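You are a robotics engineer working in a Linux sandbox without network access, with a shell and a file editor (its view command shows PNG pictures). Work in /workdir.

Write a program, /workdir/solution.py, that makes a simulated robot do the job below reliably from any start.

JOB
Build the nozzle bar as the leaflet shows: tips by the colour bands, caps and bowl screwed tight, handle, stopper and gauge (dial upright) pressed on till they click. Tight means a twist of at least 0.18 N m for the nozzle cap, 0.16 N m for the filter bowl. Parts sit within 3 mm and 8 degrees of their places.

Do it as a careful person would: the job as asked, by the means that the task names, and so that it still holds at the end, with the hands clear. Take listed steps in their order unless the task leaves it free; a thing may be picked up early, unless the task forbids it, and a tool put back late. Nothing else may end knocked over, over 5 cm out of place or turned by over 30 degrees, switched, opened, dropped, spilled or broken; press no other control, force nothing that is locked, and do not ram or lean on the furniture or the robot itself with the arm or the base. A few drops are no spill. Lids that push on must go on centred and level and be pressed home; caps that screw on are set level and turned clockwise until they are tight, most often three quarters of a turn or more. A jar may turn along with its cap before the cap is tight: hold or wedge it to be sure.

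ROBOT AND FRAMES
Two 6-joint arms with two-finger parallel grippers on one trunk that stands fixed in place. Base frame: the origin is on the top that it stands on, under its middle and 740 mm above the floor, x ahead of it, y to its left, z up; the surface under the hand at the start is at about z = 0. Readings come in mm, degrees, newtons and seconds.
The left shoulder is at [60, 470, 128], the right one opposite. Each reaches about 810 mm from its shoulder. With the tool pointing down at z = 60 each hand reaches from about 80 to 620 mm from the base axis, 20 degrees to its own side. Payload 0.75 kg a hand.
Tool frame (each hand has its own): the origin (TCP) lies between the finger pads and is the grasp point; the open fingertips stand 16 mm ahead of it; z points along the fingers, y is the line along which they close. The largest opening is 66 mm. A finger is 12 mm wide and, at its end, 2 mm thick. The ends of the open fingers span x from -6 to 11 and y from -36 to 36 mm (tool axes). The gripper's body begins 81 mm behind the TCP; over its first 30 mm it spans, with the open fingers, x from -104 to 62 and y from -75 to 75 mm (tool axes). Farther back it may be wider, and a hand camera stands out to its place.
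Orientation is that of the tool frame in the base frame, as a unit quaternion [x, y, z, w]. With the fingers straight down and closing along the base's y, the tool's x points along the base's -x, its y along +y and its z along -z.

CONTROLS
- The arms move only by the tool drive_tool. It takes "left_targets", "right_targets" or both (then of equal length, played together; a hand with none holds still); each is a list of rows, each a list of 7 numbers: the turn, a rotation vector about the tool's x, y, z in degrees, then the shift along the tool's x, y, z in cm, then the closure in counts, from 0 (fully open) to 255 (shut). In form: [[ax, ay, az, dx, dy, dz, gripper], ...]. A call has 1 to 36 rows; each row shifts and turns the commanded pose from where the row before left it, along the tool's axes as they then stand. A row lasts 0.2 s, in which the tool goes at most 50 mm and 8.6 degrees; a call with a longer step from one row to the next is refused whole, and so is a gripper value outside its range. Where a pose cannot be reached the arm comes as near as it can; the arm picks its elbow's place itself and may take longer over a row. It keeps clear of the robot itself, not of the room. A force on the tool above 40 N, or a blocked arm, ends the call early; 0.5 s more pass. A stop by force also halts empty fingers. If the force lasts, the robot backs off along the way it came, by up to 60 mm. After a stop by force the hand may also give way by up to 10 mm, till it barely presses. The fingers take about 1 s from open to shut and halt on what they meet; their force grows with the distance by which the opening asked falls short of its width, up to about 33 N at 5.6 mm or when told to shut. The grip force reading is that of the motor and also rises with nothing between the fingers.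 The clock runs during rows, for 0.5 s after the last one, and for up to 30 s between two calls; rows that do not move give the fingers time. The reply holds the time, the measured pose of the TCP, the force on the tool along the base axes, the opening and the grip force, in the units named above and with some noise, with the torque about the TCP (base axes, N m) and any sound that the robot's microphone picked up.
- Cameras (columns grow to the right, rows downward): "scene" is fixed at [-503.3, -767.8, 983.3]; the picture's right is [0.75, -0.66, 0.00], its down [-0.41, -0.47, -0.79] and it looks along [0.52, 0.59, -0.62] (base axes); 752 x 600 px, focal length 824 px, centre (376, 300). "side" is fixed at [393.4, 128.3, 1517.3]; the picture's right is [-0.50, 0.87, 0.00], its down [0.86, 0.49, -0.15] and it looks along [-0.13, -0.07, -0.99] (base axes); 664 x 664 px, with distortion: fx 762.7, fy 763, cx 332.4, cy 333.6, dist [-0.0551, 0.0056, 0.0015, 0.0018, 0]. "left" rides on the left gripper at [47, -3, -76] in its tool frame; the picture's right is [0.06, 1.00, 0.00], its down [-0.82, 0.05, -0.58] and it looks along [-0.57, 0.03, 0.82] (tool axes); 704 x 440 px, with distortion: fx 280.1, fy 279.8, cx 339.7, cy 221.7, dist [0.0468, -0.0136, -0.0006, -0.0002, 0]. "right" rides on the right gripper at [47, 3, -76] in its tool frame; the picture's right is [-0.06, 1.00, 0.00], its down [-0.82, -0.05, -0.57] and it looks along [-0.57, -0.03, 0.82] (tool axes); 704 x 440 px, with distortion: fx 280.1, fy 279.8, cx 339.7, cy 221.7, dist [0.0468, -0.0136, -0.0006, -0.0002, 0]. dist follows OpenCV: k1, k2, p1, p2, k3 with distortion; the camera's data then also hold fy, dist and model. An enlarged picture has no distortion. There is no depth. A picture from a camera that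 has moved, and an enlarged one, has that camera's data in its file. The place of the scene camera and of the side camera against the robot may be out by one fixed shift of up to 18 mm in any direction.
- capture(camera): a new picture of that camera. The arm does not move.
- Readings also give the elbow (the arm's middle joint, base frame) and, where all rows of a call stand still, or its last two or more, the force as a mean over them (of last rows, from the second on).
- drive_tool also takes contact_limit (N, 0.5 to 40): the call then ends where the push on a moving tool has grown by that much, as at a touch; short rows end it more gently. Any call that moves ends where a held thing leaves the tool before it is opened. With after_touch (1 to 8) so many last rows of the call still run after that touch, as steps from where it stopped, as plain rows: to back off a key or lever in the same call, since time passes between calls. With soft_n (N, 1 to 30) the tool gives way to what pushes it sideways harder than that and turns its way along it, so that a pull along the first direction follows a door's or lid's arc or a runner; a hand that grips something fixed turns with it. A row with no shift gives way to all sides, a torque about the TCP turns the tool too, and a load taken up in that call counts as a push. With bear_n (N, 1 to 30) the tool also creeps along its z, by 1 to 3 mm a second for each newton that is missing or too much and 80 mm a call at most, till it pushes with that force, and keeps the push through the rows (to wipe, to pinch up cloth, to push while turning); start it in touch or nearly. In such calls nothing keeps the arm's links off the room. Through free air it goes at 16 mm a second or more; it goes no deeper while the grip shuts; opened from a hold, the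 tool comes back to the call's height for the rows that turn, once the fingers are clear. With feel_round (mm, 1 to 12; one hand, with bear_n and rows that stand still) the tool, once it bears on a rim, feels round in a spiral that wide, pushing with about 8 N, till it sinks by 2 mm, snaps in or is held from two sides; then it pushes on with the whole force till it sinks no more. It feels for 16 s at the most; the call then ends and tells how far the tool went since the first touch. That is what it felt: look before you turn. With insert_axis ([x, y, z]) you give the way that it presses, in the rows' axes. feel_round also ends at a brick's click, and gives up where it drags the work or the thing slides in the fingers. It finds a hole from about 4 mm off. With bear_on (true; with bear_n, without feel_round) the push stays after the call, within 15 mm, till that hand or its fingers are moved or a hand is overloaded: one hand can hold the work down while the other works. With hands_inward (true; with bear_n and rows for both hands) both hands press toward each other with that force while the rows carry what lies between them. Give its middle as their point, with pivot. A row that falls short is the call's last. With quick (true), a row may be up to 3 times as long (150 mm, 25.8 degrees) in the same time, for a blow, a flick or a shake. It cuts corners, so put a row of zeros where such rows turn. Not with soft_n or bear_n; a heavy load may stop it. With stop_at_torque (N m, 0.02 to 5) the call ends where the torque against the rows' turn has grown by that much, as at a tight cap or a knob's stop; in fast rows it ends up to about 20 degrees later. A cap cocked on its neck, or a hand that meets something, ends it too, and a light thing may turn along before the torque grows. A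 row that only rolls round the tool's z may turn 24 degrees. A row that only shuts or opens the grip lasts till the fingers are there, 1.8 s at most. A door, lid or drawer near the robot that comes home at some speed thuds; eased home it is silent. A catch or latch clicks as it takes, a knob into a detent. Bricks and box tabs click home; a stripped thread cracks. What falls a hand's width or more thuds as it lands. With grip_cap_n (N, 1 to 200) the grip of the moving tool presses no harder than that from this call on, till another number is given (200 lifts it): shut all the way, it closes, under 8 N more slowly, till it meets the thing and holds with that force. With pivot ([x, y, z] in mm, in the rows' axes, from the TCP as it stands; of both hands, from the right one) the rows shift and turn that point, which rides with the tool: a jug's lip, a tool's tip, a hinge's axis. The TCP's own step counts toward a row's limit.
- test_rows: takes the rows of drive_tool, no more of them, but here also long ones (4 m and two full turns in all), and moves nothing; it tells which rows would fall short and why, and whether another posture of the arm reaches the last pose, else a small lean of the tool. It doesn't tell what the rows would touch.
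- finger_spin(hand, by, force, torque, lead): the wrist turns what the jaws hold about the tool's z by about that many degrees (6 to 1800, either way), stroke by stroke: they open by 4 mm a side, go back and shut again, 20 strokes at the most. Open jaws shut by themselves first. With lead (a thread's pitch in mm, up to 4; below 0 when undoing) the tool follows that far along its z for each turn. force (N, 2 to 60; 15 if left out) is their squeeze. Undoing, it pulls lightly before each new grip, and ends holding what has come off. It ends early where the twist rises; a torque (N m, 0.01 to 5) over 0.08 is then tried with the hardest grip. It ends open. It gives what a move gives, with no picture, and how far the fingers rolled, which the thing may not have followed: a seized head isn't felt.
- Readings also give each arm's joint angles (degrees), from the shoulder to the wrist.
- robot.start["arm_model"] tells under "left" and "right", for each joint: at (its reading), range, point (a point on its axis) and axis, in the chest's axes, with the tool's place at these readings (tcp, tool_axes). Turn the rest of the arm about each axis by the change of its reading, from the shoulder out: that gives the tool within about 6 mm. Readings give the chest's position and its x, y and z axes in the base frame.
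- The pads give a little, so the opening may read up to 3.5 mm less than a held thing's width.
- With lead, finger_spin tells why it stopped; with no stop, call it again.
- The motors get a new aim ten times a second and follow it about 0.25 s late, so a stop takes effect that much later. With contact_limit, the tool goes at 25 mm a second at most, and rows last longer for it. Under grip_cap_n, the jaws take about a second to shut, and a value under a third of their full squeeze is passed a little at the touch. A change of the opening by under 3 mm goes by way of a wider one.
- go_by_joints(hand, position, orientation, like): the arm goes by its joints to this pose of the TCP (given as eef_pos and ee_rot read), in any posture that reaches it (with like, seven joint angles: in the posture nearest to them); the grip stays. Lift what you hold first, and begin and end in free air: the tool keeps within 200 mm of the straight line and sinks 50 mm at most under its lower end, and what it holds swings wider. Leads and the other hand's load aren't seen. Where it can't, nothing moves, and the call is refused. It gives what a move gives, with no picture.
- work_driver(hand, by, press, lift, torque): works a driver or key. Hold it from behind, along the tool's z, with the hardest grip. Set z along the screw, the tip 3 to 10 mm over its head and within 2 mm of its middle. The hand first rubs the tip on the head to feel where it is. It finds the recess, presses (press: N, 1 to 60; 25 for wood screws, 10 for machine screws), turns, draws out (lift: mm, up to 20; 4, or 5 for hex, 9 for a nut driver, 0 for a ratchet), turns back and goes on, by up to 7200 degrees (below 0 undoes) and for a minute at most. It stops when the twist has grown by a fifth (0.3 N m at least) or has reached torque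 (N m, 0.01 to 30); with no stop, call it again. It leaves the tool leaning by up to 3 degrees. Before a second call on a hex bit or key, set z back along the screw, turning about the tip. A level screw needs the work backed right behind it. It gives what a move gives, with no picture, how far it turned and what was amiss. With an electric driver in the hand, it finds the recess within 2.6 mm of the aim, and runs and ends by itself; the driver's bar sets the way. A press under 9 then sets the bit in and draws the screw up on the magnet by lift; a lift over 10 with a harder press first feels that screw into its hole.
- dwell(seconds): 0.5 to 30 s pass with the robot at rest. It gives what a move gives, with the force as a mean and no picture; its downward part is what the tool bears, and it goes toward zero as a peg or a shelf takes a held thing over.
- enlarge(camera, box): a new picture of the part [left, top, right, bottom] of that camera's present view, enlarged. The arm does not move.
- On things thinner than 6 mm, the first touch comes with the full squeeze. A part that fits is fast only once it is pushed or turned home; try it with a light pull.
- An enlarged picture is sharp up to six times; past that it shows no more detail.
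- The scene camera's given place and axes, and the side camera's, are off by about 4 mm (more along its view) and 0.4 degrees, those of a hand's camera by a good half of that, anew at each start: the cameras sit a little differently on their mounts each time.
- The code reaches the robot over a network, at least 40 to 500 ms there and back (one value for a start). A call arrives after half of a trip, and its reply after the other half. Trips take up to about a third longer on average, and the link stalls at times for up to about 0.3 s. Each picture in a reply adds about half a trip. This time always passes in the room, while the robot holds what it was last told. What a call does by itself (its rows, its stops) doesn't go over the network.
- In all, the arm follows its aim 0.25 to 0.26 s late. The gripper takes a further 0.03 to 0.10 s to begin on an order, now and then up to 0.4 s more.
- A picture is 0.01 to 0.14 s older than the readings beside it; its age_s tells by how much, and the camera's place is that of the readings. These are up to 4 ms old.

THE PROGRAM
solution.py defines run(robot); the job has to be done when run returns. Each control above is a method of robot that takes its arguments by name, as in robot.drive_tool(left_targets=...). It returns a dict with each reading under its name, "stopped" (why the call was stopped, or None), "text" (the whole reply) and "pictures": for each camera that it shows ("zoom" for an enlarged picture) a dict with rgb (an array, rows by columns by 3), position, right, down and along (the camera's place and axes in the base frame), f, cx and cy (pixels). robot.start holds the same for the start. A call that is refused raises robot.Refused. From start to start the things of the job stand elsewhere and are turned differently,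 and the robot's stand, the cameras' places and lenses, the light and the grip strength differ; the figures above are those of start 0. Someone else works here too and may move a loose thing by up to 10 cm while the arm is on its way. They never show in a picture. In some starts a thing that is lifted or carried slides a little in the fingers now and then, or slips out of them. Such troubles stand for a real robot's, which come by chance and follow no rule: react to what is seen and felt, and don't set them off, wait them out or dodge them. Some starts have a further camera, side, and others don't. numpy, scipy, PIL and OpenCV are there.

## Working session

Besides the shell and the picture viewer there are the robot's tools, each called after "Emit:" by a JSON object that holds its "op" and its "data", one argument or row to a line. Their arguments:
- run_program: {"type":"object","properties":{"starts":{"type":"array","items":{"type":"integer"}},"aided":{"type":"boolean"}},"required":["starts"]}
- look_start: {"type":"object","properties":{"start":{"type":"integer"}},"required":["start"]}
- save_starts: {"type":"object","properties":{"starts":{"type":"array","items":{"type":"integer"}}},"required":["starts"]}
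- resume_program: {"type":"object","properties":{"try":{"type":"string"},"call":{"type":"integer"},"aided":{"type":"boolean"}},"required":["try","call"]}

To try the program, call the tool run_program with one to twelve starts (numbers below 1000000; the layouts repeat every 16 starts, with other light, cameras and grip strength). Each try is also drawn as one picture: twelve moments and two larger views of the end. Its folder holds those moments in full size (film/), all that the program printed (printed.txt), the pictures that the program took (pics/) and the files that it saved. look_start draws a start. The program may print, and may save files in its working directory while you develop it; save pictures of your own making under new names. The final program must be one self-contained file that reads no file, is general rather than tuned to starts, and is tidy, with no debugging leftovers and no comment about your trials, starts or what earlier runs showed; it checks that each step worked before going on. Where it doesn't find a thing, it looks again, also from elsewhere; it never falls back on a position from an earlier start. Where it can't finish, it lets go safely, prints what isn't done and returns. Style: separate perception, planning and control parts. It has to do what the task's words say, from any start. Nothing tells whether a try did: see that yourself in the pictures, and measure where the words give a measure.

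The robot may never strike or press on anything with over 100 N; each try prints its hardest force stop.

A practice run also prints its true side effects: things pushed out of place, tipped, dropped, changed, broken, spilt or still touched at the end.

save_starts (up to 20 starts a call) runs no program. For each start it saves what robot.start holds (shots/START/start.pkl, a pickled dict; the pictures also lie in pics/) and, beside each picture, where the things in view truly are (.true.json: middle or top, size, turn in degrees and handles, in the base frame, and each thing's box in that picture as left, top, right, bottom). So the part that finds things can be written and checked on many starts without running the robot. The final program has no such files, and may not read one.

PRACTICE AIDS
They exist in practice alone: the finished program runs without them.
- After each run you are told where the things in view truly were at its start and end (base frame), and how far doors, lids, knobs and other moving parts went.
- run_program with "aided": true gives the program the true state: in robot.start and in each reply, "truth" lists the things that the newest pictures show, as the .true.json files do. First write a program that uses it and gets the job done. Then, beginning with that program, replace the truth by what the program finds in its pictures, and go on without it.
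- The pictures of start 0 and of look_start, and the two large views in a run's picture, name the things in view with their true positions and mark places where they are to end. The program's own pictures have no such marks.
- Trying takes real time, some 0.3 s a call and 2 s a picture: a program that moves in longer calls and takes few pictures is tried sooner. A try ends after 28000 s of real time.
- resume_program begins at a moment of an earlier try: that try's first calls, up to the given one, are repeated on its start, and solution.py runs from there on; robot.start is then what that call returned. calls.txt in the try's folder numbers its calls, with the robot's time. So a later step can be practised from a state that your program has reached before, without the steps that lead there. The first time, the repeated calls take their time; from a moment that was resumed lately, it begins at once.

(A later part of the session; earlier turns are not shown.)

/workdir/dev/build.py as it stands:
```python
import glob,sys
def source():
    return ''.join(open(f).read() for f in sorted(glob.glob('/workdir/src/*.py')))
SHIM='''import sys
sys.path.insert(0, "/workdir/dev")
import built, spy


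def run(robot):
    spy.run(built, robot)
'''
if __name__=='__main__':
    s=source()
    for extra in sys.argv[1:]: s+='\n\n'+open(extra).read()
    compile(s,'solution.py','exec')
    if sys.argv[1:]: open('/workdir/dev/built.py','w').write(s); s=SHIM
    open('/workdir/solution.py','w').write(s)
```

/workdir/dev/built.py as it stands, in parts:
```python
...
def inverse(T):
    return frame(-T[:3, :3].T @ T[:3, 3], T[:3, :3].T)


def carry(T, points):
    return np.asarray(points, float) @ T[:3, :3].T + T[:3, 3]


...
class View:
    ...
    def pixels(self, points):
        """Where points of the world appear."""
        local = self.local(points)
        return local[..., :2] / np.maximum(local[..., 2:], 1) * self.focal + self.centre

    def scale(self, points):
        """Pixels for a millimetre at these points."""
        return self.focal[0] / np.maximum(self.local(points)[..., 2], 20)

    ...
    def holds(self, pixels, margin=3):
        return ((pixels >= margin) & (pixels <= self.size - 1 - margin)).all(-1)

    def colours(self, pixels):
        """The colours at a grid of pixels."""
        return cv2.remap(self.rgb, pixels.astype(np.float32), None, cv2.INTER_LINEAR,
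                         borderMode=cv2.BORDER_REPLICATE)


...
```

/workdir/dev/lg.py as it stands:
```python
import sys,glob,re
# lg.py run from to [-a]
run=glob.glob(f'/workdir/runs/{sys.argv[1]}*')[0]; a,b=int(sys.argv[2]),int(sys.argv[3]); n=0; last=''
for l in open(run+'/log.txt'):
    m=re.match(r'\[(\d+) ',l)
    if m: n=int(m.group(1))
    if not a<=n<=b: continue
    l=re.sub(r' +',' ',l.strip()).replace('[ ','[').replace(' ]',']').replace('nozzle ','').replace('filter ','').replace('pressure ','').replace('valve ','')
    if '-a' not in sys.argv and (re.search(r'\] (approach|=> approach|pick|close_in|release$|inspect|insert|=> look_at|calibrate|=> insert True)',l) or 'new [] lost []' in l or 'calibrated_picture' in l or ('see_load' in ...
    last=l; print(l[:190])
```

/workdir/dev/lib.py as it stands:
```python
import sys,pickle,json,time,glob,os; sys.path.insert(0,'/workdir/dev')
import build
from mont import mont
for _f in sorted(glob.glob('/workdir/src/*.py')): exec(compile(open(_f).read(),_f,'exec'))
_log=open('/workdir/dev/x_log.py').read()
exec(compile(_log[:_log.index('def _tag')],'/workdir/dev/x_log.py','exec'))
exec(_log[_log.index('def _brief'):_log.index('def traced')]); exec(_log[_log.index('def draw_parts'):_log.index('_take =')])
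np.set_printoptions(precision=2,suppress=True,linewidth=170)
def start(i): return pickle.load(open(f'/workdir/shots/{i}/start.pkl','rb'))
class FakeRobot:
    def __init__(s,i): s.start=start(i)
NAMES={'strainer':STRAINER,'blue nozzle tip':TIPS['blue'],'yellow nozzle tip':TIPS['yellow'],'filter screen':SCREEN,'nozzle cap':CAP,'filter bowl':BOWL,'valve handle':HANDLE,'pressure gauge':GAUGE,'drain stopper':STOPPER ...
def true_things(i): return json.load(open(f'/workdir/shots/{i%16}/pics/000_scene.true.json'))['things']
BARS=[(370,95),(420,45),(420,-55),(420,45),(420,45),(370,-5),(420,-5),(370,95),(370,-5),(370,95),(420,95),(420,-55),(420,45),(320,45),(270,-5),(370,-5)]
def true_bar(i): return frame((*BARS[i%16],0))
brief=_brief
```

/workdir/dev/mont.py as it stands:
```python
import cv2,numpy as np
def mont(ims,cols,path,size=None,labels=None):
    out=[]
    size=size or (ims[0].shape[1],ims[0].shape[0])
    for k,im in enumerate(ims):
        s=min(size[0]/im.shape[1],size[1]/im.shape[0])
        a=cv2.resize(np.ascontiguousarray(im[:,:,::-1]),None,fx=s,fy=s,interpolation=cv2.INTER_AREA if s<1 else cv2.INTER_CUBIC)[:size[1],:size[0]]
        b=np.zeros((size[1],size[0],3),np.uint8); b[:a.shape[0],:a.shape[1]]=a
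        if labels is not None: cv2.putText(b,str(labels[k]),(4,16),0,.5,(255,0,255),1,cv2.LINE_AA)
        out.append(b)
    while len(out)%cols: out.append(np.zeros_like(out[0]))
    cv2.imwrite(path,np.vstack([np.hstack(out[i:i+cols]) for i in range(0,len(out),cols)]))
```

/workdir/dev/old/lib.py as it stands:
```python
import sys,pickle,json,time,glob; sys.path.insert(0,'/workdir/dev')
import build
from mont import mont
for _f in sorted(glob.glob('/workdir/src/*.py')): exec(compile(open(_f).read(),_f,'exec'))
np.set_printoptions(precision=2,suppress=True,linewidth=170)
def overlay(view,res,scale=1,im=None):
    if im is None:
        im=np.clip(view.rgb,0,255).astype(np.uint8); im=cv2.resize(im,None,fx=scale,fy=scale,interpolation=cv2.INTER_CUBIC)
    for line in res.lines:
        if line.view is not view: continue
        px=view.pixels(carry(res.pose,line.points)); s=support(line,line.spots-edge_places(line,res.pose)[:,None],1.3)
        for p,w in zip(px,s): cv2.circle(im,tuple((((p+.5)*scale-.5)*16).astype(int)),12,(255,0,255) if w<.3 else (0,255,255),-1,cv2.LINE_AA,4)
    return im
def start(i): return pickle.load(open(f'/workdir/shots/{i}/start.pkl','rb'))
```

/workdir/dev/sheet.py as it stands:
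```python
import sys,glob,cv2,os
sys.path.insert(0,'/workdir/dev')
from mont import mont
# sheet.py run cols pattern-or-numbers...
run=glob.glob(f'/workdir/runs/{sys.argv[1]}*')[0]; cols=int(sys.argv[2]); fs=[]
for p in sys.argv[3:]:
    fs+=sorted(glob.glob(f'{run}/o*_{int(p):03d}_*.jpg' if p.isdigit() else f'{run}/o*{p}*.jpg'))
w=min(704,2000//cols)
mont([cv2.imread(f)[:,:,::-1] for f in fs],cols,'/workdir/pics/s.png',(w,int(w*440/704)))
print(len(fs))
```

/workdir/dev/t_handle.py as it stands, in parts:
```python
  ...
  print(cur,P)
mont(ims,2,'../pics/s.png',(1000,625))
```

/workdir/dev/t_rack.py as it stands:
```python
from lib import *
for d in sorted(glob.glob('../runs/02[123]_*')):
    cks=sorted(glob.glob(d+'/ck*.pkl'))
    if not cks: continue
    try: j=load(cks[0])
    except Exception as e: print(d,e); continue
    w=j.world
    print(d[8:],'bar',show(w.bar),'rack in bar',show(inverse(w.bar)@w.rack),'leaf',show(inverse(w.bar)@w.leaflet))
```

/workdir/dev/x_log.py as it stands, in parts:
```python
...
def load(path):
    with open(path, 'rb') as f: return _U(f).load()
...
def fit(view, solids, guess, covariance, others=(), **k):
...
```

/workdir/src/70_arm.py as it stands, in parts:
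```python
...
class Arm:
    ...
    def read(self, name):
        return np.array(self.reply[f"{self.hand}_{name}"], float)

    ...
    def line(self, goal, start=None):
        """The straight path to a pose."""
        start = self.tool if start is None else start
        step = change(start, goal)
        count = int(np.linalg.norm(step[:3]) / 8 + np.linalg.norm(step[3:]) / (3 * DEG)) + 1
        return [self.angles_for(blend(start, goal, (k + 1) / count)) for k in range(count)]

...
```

View /workdir/pics/s.png

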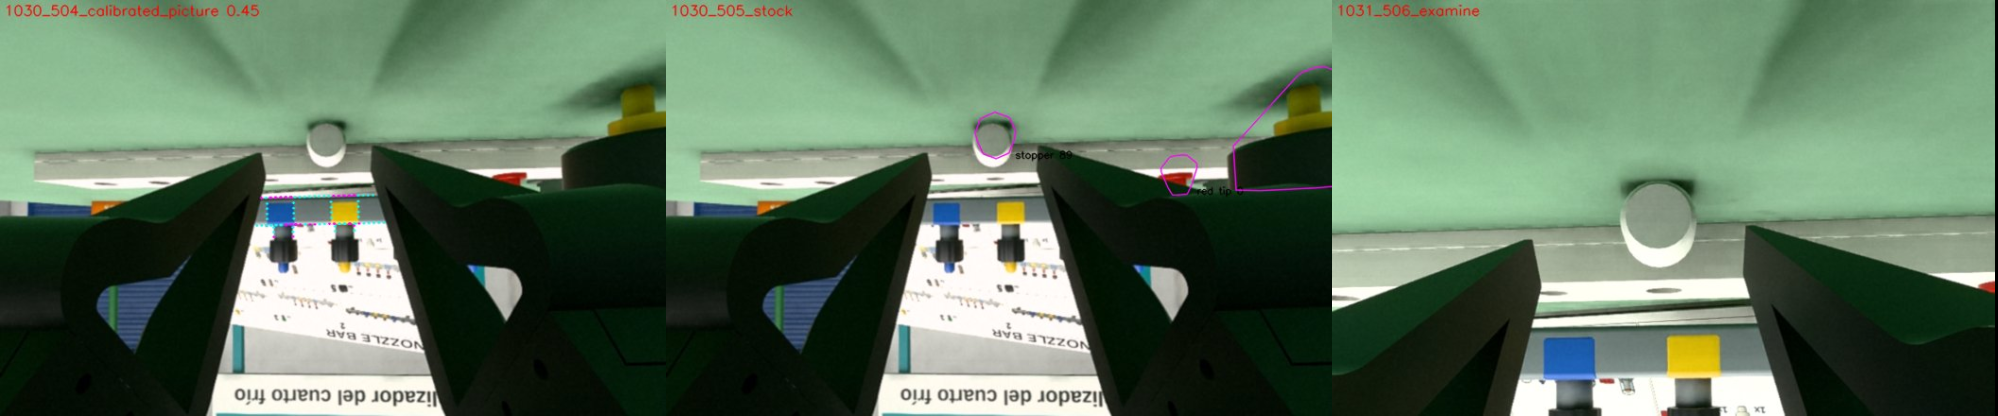

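```bash
cd /workdir && ls runs/023_start43 | grep -v '^[fo][0-9]' | grep -v '^ck' ; grep -v '^\[' runs/023_start43/log.txt | head -40; cat runs/023_start43/printed.txt | tail -5 | cut -c1-1200; cd dev; python3 t_rack.py
```

```text
calls.txt
film
film.png
log.txt
pics
printed.txt
solution.py
nozzle cap 1: the nozzle cap isn't where it was
stopper: the fingers haven't got the stopper as they should
stopper: the fingers haven't got the stopper as they should
stopper: the fingers haven't got the stopper as they should
stopper: the fingers haven't got the stopper as they should
stopper: the fingers haven't got the stopper as they should
stopper: the fingers haven't got the stopper as they should
stopper: the fingers haven't got the stopper as they should
stopper: the fingers haven't got the stopper as they should
stopper: the fingers haven't got the stopper as they should
stopper: the fingers haven't got the stopper as they should
stopper: the fingers haven't got the stopper as they should
stopper: the fingers haven't got the stopper as they should
stopper: the fingers haven't got the stopper as they should
stopper: the fingers haven't got the stopper as they should
stopper: the fingers haven't got the stopper as they should
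stopper: the fingers haven't got the stopper as they should
stopper: the fingers haven't got the stopper as they should
stopper: the fingers haven't got the stopper as they should
stopper: the fingers haven't got the stopper as they should
stopper: the fingers haven't got the stopper as they should
stopper: the fingers haven't got the stopper as they should
Not done: stopper
03:44:29 real 1925 cpu 173 {'drive_tool': '874 1416s sim 2016', 'enlarge': '180 219s sim 0', 'capture': '87 104s sim 0'}  they should | stopper: the fingers haven't got the stopper as they should | stopper: the fingers haven't got the stopper as they should | stopper: the fingers haven't got the stopper as they should | stopper: the fingers haven't got the stopper as they should | stopper: the fingers haven't got the stopper as they should | stopper: the fingers haven't got the stopper as they should | stopper: the fingers haven't got the stopper as they should | stopper: the fingers haven't got the stopper as they should | stopper: the fingers haven't got the stopper as they should | stopper: the fingers haven't got the stopper as they should | stopper: the fingers haven't got the stopper as they should | stopper: the fingers haven't got the stopper as they should | stopper: the fingers haven't got the stopper as they should | stopper: the fingers haven't got the stopper as they should | Not done: stopper
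022_start1 bar [420.  45.   0.] t0.0 y0.0 rack in bar [-125.37    5.36    0.  ] t0.0 y0.0 leaf [116.69 -15.29   0.  ] t0.0 y-13.2
022_start20 bar [430.  70.   0.] t0.0 y0.0 rack in bar [-125.31    5.52    0.  ] t0.0 y0.0 leaf [142.64 -70.58   0.  ] t0.0 y-4.6
023_start32 bar [370.  95.   0.] t0.0 y0.0 rack in bar [-125.93    5.27    0.  ] t0.0 y-0.1 leaf [136.15 -28.8    0.  ] t0.0 y-0.3
023_start37 bar [370.   0.   0.] t0.0 y0.0 rack in bar [ 5.85 25.    0.  ] t0.0 y0.3 leaf [160.37 -56.3    0.  ] t0.0 y-3.0
023_start38 bar [420.   0.   0.] t0.0 y1.5 rack in bar [-125.91    4.49    0.  ] t0.0 y-0.2 leaf [  79.08 -138.16    0.  ] t0.0 y19.0
023_start41 bar [365.  90.   0.] t0.0 y0.0 rack in bar [-125.51    4.55    0.  ] t0.0 y0.0 leaf [158.04 -11.58   0.  ] t0.0 y4.6
023_start43 bar [405. -50.   0.] t0.0 y1.5 rack in bar [-125.95    5.17    0.  ] t0.0 y-0.2 leaf [160.45  10.53   0.  ] t0.0 y-0.9
023_start45 bar [310.  55.   0.] t0.0 y0.0 rack in bar [-126.11    5.1     0.  ] t0.0 y0.0 leaf [ 77.02 -53.23   0.  ] t0.0 y-12.5
023_start46 bar [260. -20.   0.] t0.0 y0.0 rack in bar [-125.8     4.55    0.  ] t0.0 y-0.1 leaf [120.54  95.74   0.  ] t0.0 y-1.5
```

```bash
cd /workdir/dev && grep -n "ADVANCE stopper\|ADVANCE valve\|ADVANCE pressure" ../runs/023_start43/log.txt | head -5; python3 - <<'EOF'
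import re,subprocess
L=open('../runs/023_start43/log.txt').read().splitlines()
i=[k for k,l in enumerate(L) if 'ADVANCE stopper' in l]
print('\n'.join(l[:170] for l in L[i[0]:i[1]+1]))
EOF
```

```text
886:[686 1265] ==== ADVANCE valve handle try 1
915:[709 1316] ==== ADVANCE valve handle try 2
970:[757 1397] ==== ADVANCE stopper try 1
994:[773 1425] ==== ADVANCE stopper try 2
1016:[790 1450] ==== ADVANCE stopper try 3
[757 1397] ==== ADVANCE stopper try 1
[757 1397] pick stopper@[ 280.2 -103.1    6. ] t0.0 y1.3 stopper
[757 1397]  approach stopper@[ 280.2 -103.1    6. ] t0.0 y1.3 function
[757 1397]   choose_grasp G(right lean0 w19 o34 c0.0) 
[757 1397]   move left [290. 440. 260.] t180.0 y180.0
[758 1403]   move right [ 281.3 -101.4   89. ] t180.0 y-121.8 None
[761 1408]   fit 378_calibrated_picture score 0.36 n 289 chg [ 1.   0.7  0.3 -0.  -0.2  0. ]
[761 1408]   calibrate right base [-10.3  -5.1   0.8] t0.0 y0.1 off [ 1.1 -0.1 -0.2  0.8 -1.1  0.5] 
[761 1408]   stock 379 1.8s 5 new [] lost []
[762 1408]   examine 380 stopper@[ 280.2 -103.1    6. ] t0.0 y1.3 moved [0. 0. 0.] 
[762 1408]   choose_grasp G(right lean0 w19 o34 c0.0) 
[762 1408]   => approach (stopper@[ 280.2 -103.1    6. ] t0.0 y1.3, G(right lean0 w19 o34 c0.0))
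[762 1408]  close_in stopper@[ 280.2 -103.1    6. ] t0.0 y1.3 G(right lean0 w19 o34 c0.0)
[765 1413]   fit 381_pinpoint score 0.00 n 281 chg [-1.1  0.1 -0.3 -0.   0.1  0.1]
[765 1413]   settle miss [ 0.4  0.6 -3.5] F [-0.1 -0.5  0.3] 
[766 1416]   settle miss [ 0.2 -0.1 -1.1] F [-0.3  0.   1.5] 
[767 1417]   grip F [-0.8  1.   1.1] z 39.2 open 0.0    
stopper: the fingers haven't got the stopper as they should
[768 1418] recover stopper
[770 1422]  look_at [ 280.2 -103.1    0. ] 170
[770 1422]   move right [ 269.  -122.6  170. ] t180.0 y-120.0 None
[773 1425]   fit 382_calibrated_picture score 0.44 n 365 chg [ 0.4  0.6  0.   0.1 -0.  -0.1]
[773 1425]   calibrate right base [-10.3  -5.2   0.8] t0.0 y0.1 off [ 1.1 -0.1 -0.2  0.8 -1.1  0.5] 
[773 1425]   stock 383 0.5s 5 new [] lost []
[773 1425] ==== ADVANCE stopper try 2
```

View /workdir/runs/023_start43/film.png

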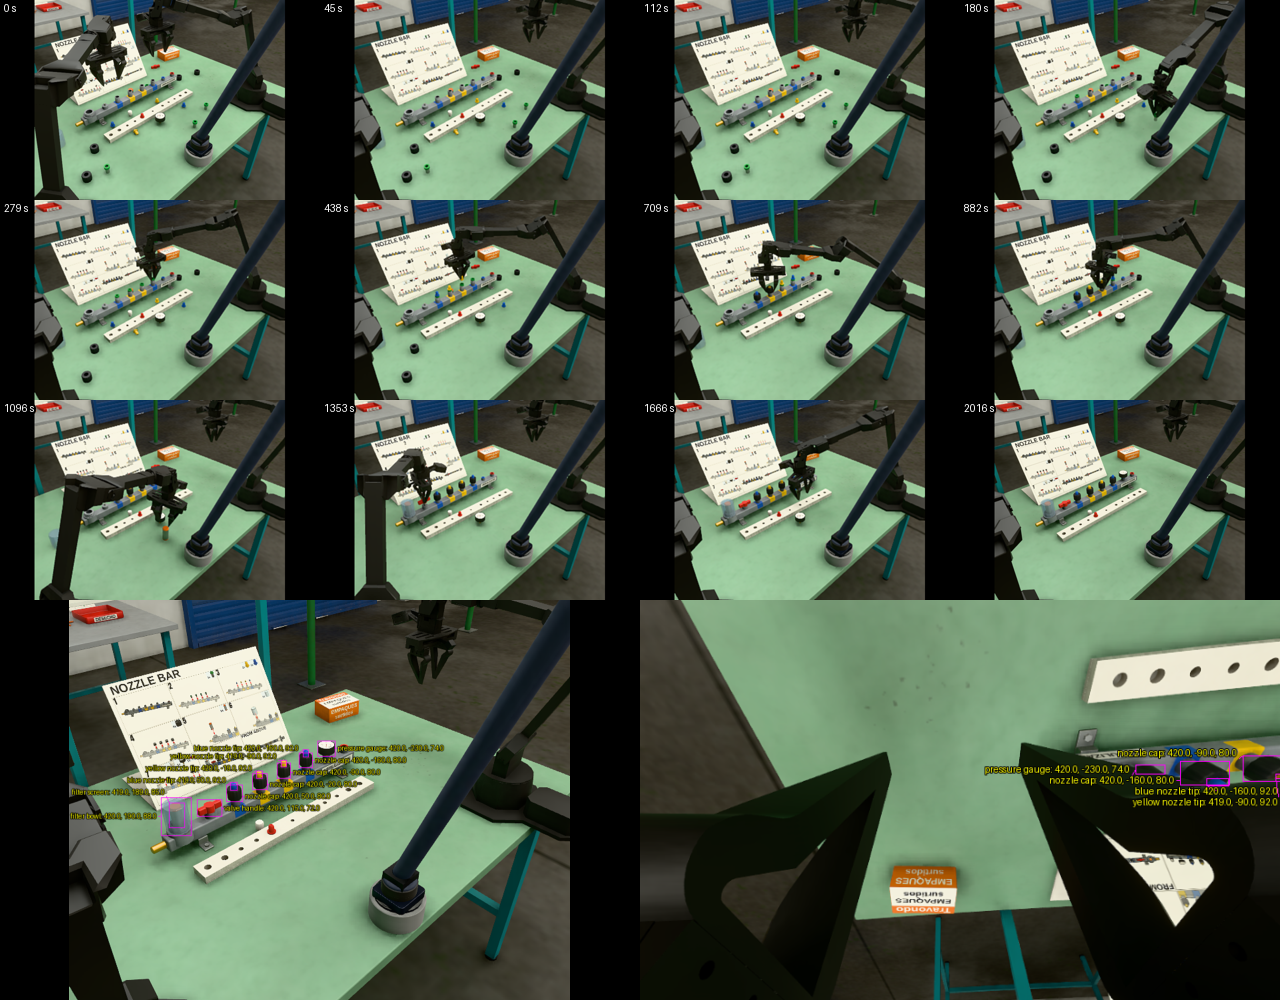

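```bash
cd /workdir/dev && python3 sheet.py '023*43' 3 378 379 380 381 382 383 && python3 lg.py '023*43' 0 60 | grep -i "stock\|rack\|fit_level" | cut -c1-400; grep -n "stopper" ../runs/023_start43/log.txt | head -8 | cut -c1-600
```

```text
6
[25 56] fit 010_fit_level score 0.44 n 178 chg [-2.4 1.2 -0.9 -0.1 0. 1.4]
[25 56] fit 011_fit_level score 0.64 n 314 chg [-1.3 2.7 -1.5 -0.1 -0.1 1.1]
[25 56] fit 012_fit_level score 0.71 n 203 chg [-0. 2.4 -0.8 0.2 -0. 1.2]
[25 56] fit 013_fit_level score 0.63 n 302 chg [-2.2 0.9 -1. 0.1 0. 1.5]
[25 56] fit 014_fit_level score 0.44 n 178 chg [-1.2 -0.5 -0.7 -0.1 0. 0.1]
[25 56] fit 015_fit_level score 0.64 n 314 chg [0.1 0.8 -1.4 -0.1 -0.1 -0.1]
[25 56] fit 016_fit_level score 0.70 n 203 chg [1. 0.6 -0.9 0.2 -0. -0.]
[25 56] fit 017_fit_level score 0.63 n 304 chg [-0.8 -0.8 -0.8 0.1 0. 0.1]
[25 56] fit 018_fit_level score 0.80 n 99 chg [-17.8 10. 1.5 -0.2 -0. 3.4]
[25 56] fit 019_fit_level score 0.66 n 175 chg [-12.9 12.2 -0.1 -0. -0. 3.8]
[25 56] fit 020_fit_level score 0.65 n 98 chg [-12.7 22.3 -1.5 -0.2 0. 3.7]
[25 56] fit 021_fit_level score 0.72 n 166 chg [-14.2 12.6 -0.1 -0. 0. 3.4]
[25 56] fit 022_fit_level score 0.80 n 99 chg [-3.2 -3.8 1.4 -0.2 -0. -0.1]
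[25 56] fit 023_fit_level score 0.66 n 175 chg [1.4 -2. 0.1 -0. -0. 0.2]
[25 56] fit 024_fit_level score 0.80 n 97 chg [-0.5 -1.3 2. 0.2 -0. 0.7]
[25 56] fit 025_fit_level score 0.72 n 166 chg [0.1 -1.6 0. -0. -0. 0.1]
[25 56] stock 026 1.1s 6 new ['gauge@[211.8 -28.5 0.5] t0.2 y0.0', 'strainer@[448.2 -151.6 -0.] t0.1 y0.0', 'screen@[436.9 -43.2 -0.2] t0.4 y-0.1', 'red tip@[276.5 16.5 12.] t0.0 y0.0', 'han
[25 56] stock 027 0.9s 9 new ['blue tip@[328.5 136. -0.9] t0.0 y0.1', 'bowl@[379.8 346.4 -0.9] t0.2 y0.9', 'yellow tip@[242. 87.2 10.9] t103.6 y-3.3'] lost []
[25 56] stock 028 0.8s 10 new ['yellow tip@[333.9 -116.2 -0.4] t0.1 y0.0'] lost []
[25 56] stock 029 0.7s 14 new ['cap@[418.3 -353.9 -0.6] t0.2 y0.1', 'cap@[390.9 -473.1 0.5] t0.3 y-0.0', 'blue tip@[222.4 -185.7 0.2] t0.1 y0.0', 'strainer@[144.3 -247.7 -0.] t0.4 y-0.0'] lo
[30 72] stock 033 0.6s 15 new ['cap@[259.7 261.6 -0.] t0.2 y-0.0'] lost []
[32 79] stock 035 0.2s 16 new ['cap@[165.4 345.4 0.] t0.1 y0.0'] lost []
[34 84] stock 037 0.3s 17 new ['strainer@[143. 278.7 -0.5] t0.1 y-0.0'] lost []
[45 107] stock 047 0.7s 18 new ['strainer@[97.3 -115.2 -0.4] t0.2 y0.0'] lost []
44:[25 56]  stock 026 1.1s 6 new ['pressure gauge@[211.8 -28.5   0.5] t0.2 y0.0', 'strainer@[ 448.2 -151.6   -0. ] t0.1 y0.0', 'filter screen@[436.9 -43.2  -0.2] t0.4 y-0.1', 'red tip@[276.5  16.5  12. ] t0.0 y0.0', 'valve handle@[ 606.7 -348.2   -0.7] t0.0 y167.5', 'stopper@[336.   38.4  -0.7] t0.1 y-0.0'] lost []
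350:[244 419]   stock 163 1.1s 13 new ['stopper@[ 280.2 -103.1    6. ] t0.0 y1.3'] lost []
970:[757 1397] ==== ADVANCE stopper try 1
971:[757 1397] pick stopper@[ 280.2 -103.1    6. ] t0.0 y1.3 stopper
972:[757 1397]  approach stopper@[ 280.2 -103.1    6. ] t0.0 y1.3 function
979:[762 1408]   examine 380 stopper@[ 280.2 -103.1    6. ] t0.0 y1.3 moved [0. 0. 0.] 
981:[762 1408]   => approach (stopper@[ 280.2 -103.1    6. ] t0.0 y1.3, G(right lean0 w19 o34 c0.0))
982:[762 1408]  close_in stopper@[ 280.2 -103.1    6. ] t0.0 y1.3 G(right lean0 w19 o34 c0.0)
```

View /workdir/pics/s.png

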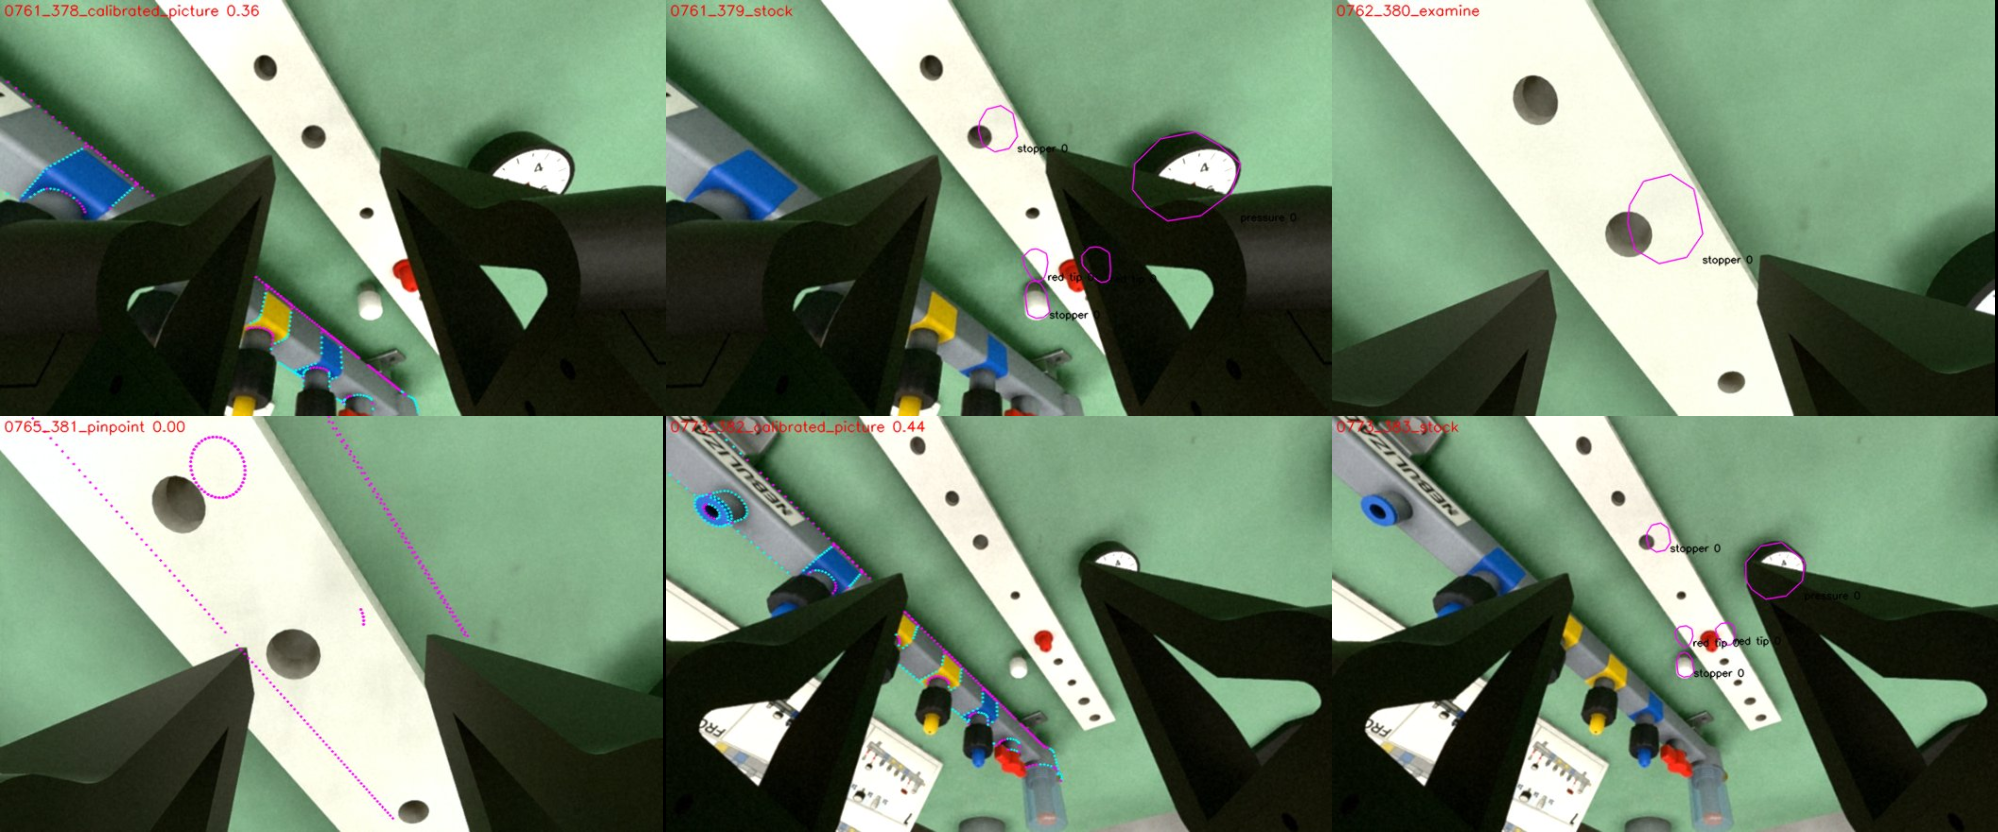

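```bash
cd /workdir/dev && python3 sheet.py '023*41' 3 352 354 357 360 363 369 && python3 lg.py '023*41' 690 740 | cut -c1-170 | head -70
```

```text
6
[694 1084] settle miss [-2.3 -2.1 -0.1] F [1.1 0.2 -0.9]
[695 1085] grip F [1. -1.2 -0.2] z 19.7 open 20.8
[695 1085] => close_in handle@[168.3 41.3 -1.1] t1.3 y90.7
[697 1087] fit 350_see_load score 0.29 n 259 chg [0. -0.2 -0. 0.2 -0.1 0.2]
[697 1087] choose_placing P(True [365. 260. 67.] t0.0 y180.0 c0.4)
[697 1087] move left [365. 263.7 117.4] t176.8 y-90.4 handle@[4.9 0. 20.7] t176.8 y89.6
[699 1092] fit 352_see_load score 0.24 n 259 chg [0. 0. -0. 0.6 -0.1 -0.1]
[699 1092] fit 354_sight_socket score 0.26 n 202 chg [0.1 -3.1 1.5 -0.4 -0.1 0.1]
[702 1095] settle miss [0.1 -0.4 1.3] F [0.7 -0.2 0.5]
[703 1095] fit 355_see_load score 0.25 n 258 chg [-0. 0.1 0. 0.1 -0.1 -0.]
[703 1095] fit 357_sight_socket score 0.26 n 210 chg [0.2 -3.7 1.6 -0.4 -0.1 0.]
[706 1098] settle miss [0.3 -0.5 1.4] F [-0.2 0.5 -0.1]
[709 1102] fit 358_see_load score 0.16 n 252 chg [-0.3 -0.2 0.2 0.1 0. 0.7]
[709 1102] fit 360_sight_socket score 0.24 n 214 chg [0.2 1. 0.1 0.1 0.1 0.1]
[710 1104] => insert False
[710 1104] choose_placing P(True [365. 260. 67.] t0.0 y180.0 c0.2)
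[710 1104] move left [364.7 263.3 117.2] t176.0 y-91.0 handle@[4.7 -0.2 20.4] t176.0 y89.0
[712 1105] fit 361_see_load score 0.17 n 252 chg [-0.1 -0. 0. -0.2 0.1 -0.]
[712 1105] fit 363_sight_socket score 0.23 n 204 chg [0.2 -2.6 1.3 -0.3 -0. 0.1]
[713 1106] settle miss [0. -0.6 -0.9] F [-0.4 -0.7 0.8]
[714 1106] fit 364_see_load score 0.17 n 253 chg [-0. -0. -0. -0.1 0.1 0.1]
[714 1106] fit 366_sight_socket score 0.24 n 205 chg [0.1 -3.8 2. -0.5 -0.2 0.]
[718 1111] settle miss [0.1 0.1 1.1] F [0.9 -0.5 -0.1]
[721 1114] fit 367_see_load score 0.15 n 252 chg [-0. -0.5 -0.3 0.1 0.1 0.2]
[721 1114] fit 369_sight_socket score 0.26 n 224 chg [-0.1 -3.6 1.2 -0.4 -0.2 -0.1]
[721 1114] press left
[722 1115] shift F [-4. 0.5 15.4] z 91.0 open 20.8
[723 1117] shift F [-3.9 -0.8 18.1] z 87.2 open 20.0
[724 1118] shift F [-2.6 -2.5 17.2] z 85.3 open 20.0
[725 1119] shift F [-1.6 -4.9 20.9] z 83.5 open 20.0
[726 1121] shift F [-3.1 -2.6 30.1] z 83.5 open 20.0
[727 1122] shift F [2.6 -6.8 5.3] z 84.4 open 20.0
[727 1122] => press False
[729 1125] => release handle@[367.2 248.3 63.5] t2.7 y179.7
[730 1125] fit 370_inspect score 0.24 n 338 chg [-0.1 0.8 0.4 0.1 0.1 0.]
[730 1125] fit 371_inspect score 0.00 n 224 chg [0. -0. 0.1 -0. 0. -0.]
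[730 1125] fit 372_inspect score 0.00 n 230 chg [-0. 0. -0.1 -0. 0.1 0.]
handle: the handle isn't in its socket
[730 1125] recover handle
[732 1128] look_at [367. 248.7 0.] 170
[732 1128] move left [278.9 285.4 142.5] t150.0 y-147.0 None
[735 1133] stock 374 0.5s 4 new ['handle@[306. 335.2 -0.7] t0.1 y82.1'] lost []
[735 1133] ==== ADVANCE handle try 4
[735 1133] choose_grasp G(left lean24 w22 o37 c3.2)
[735 1133] move left [283. 338.3 65.3] t156.0 y172.0 None
[739 1138] examine 377 handle@[306.3 334.9 17.] t179.4 y-98.4 moved [-0.9 0.1 1.]
[739 1138] choose_grasp None (6.2s)
handle: no way to grip the handle
[739 1138] recover handle
```

View /workdir/pics/s.png

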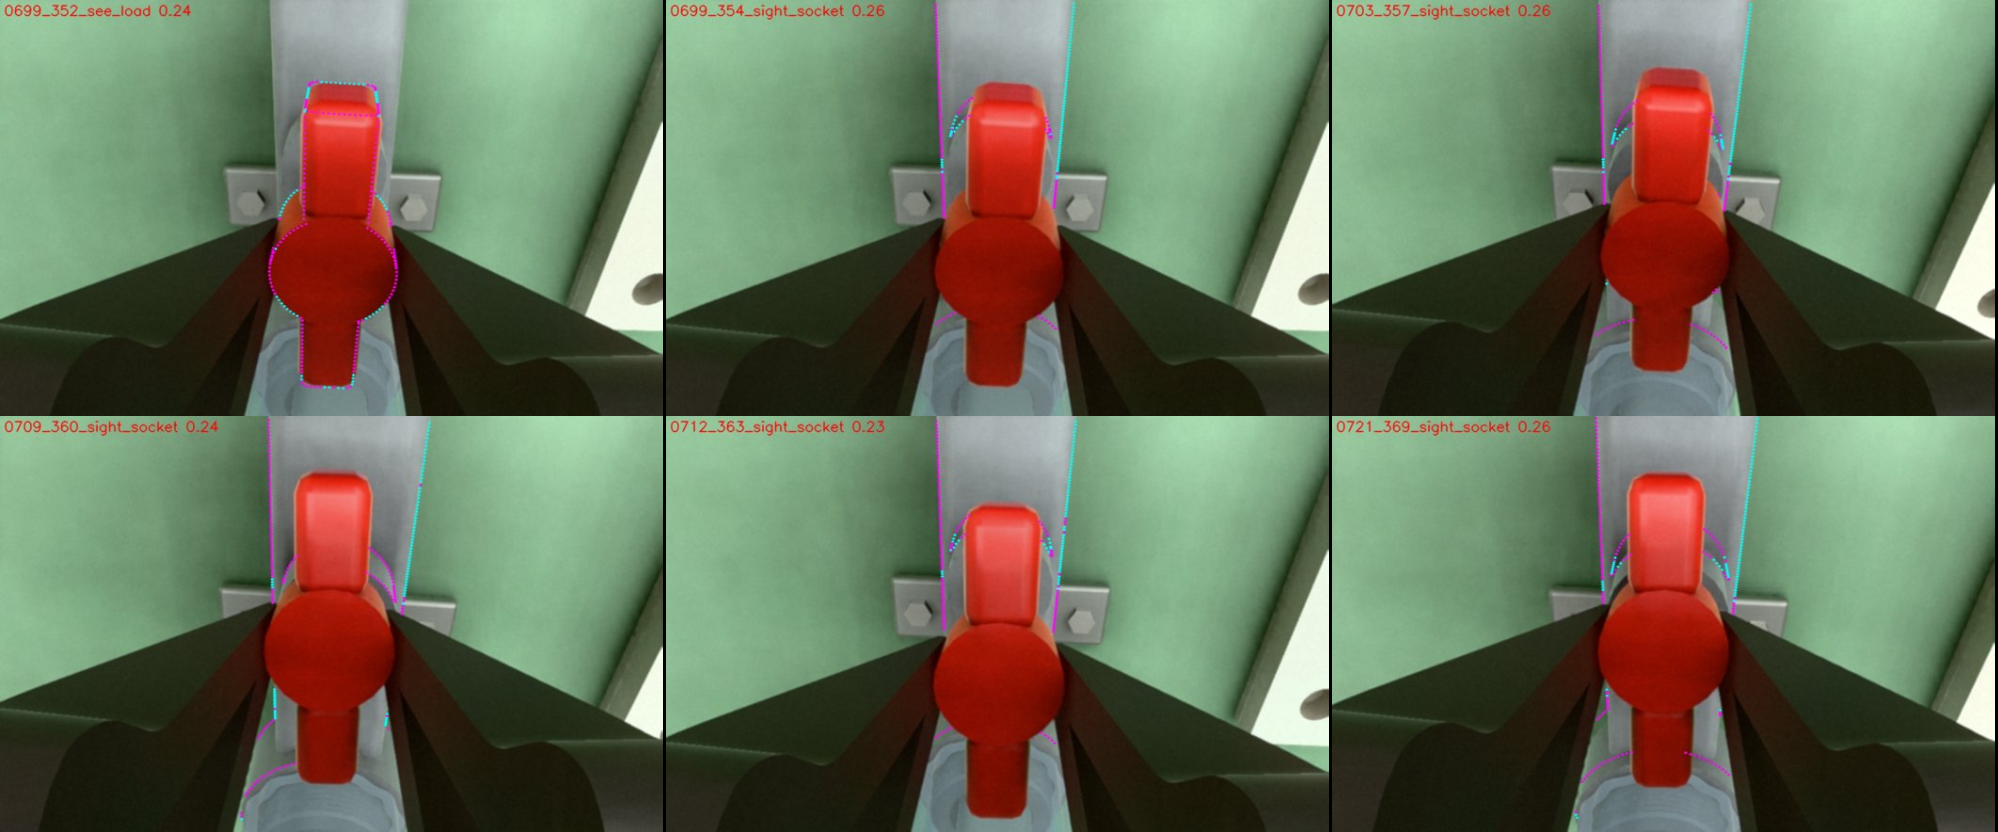

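```bash
cd /workdir/dev && cat > t_br.py <<'EOF'
from lib import *
ims=[]
Y=float(sys.argv[1]); Z=float(sys.argv[2])
c=[]
for f in sorted(glob.glob('../runs/023_*/f*_calibrated_picture.pkl'))[::3]:
    view,solids,guess,cov,others,k=load(f)
    p=carry(guess,(0,Y,3))
    if not view.holds(view.pixels(carry(guess,[(-40,Y,3),(40,Y,3)])),20).all() or view.scale(p)<1.3: continue
    c.append((view.scale(p),f))
c.sort(reverse=True)
for s,f in c[:12]:
    view,solids,guess,cov,others,k=load(f)
    r=fit(view,solids,guess,cov,others,**k)
    xs=np.arange(-55,55,1/6); ys=np.arange(-30,30,1/6)+Y
    P=np.stack([*np.meshgrid(xs,ys),np.full((len(ys),len(xs)),Z)],-1)
    im=np.clip(view.colours(view.pixels(carry(r.pose,P))),0,255).astype(np.uint8)
    for x in range(-50,51,10): cv2.line(im,(int((x+55)*6),0),(int((x+55)*6),12),(255,0,0))
    for x in (-41,41,-30,30): cv2.line(im,(int((x+55)*6),0),(int((x+55)*6),360),(255,0,255))
    for y in (-13,0,13): cv2.line(im,(0,int((y+30)*6)),(660,int((y+30)*6)),(255,0,255))
    cv2.putText(im,'%s %.2f'%(carry(inverse(r.pose),view.eye).round(),r.score),(4,340),0,.6,(255,0,0),1,cv2.LINE_AA)
    ims.append(im)
mont(ims,3,'../pics/s.png',(660,360))
EOF
python3 t_br.py 205 3
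```

```text
(no output)
```

View /workdir/pics/s.png

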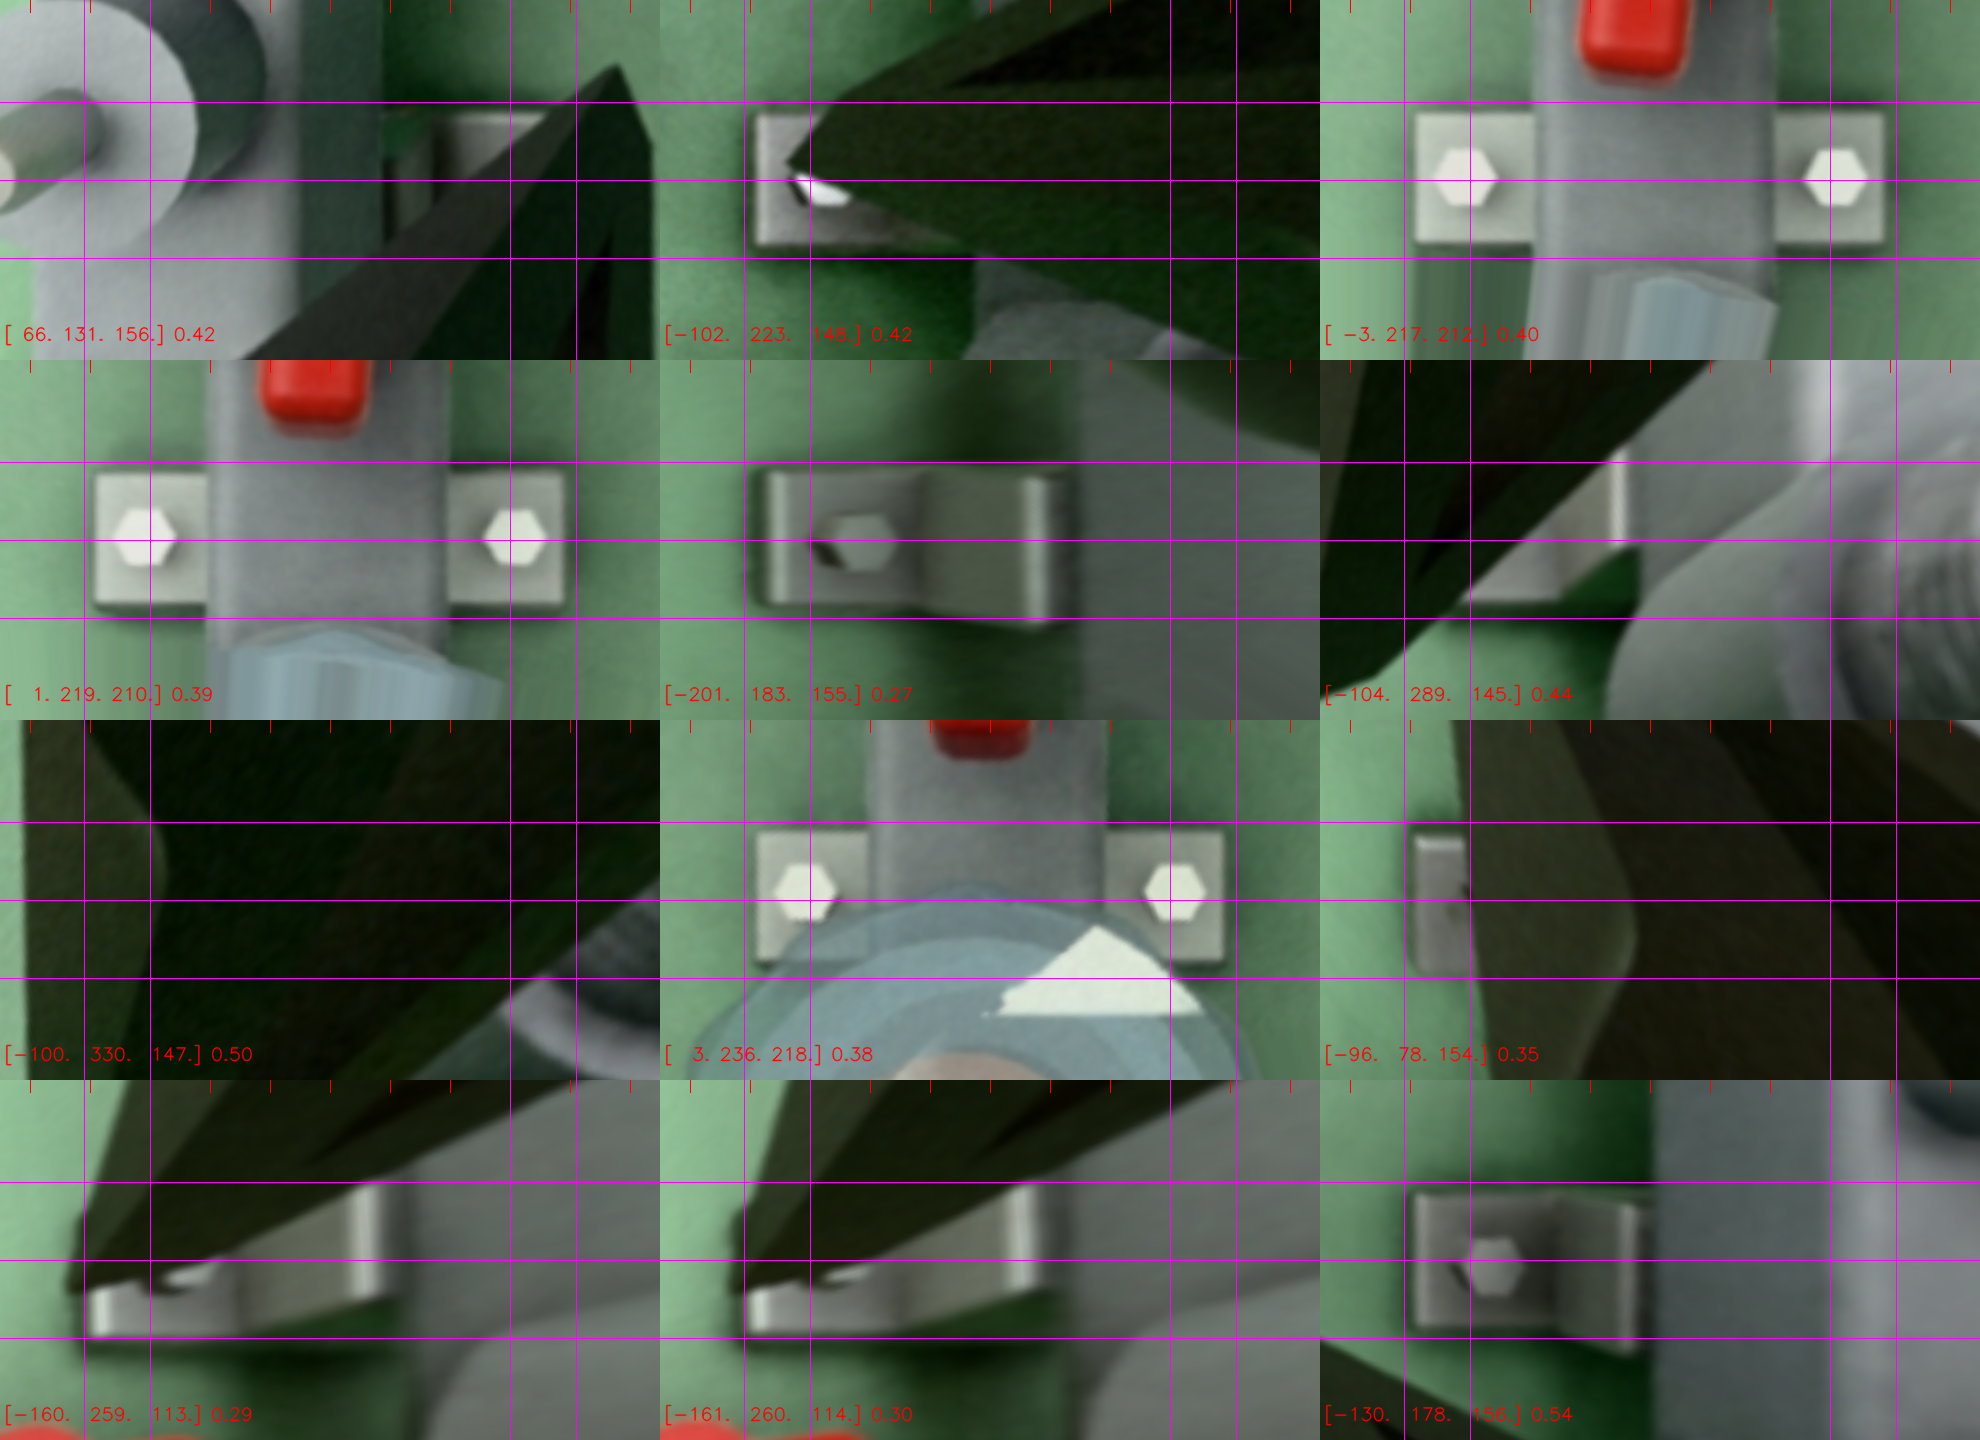

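```bash
cd /workdir/dev && sed -i 's/(-41,41,-30,30)/(-39,39,-30,30)/; s/(-13,0,13)/(-11,0,11)/' t_br.py && python3 t_br.py -207 4
```

```text
(no output)
```

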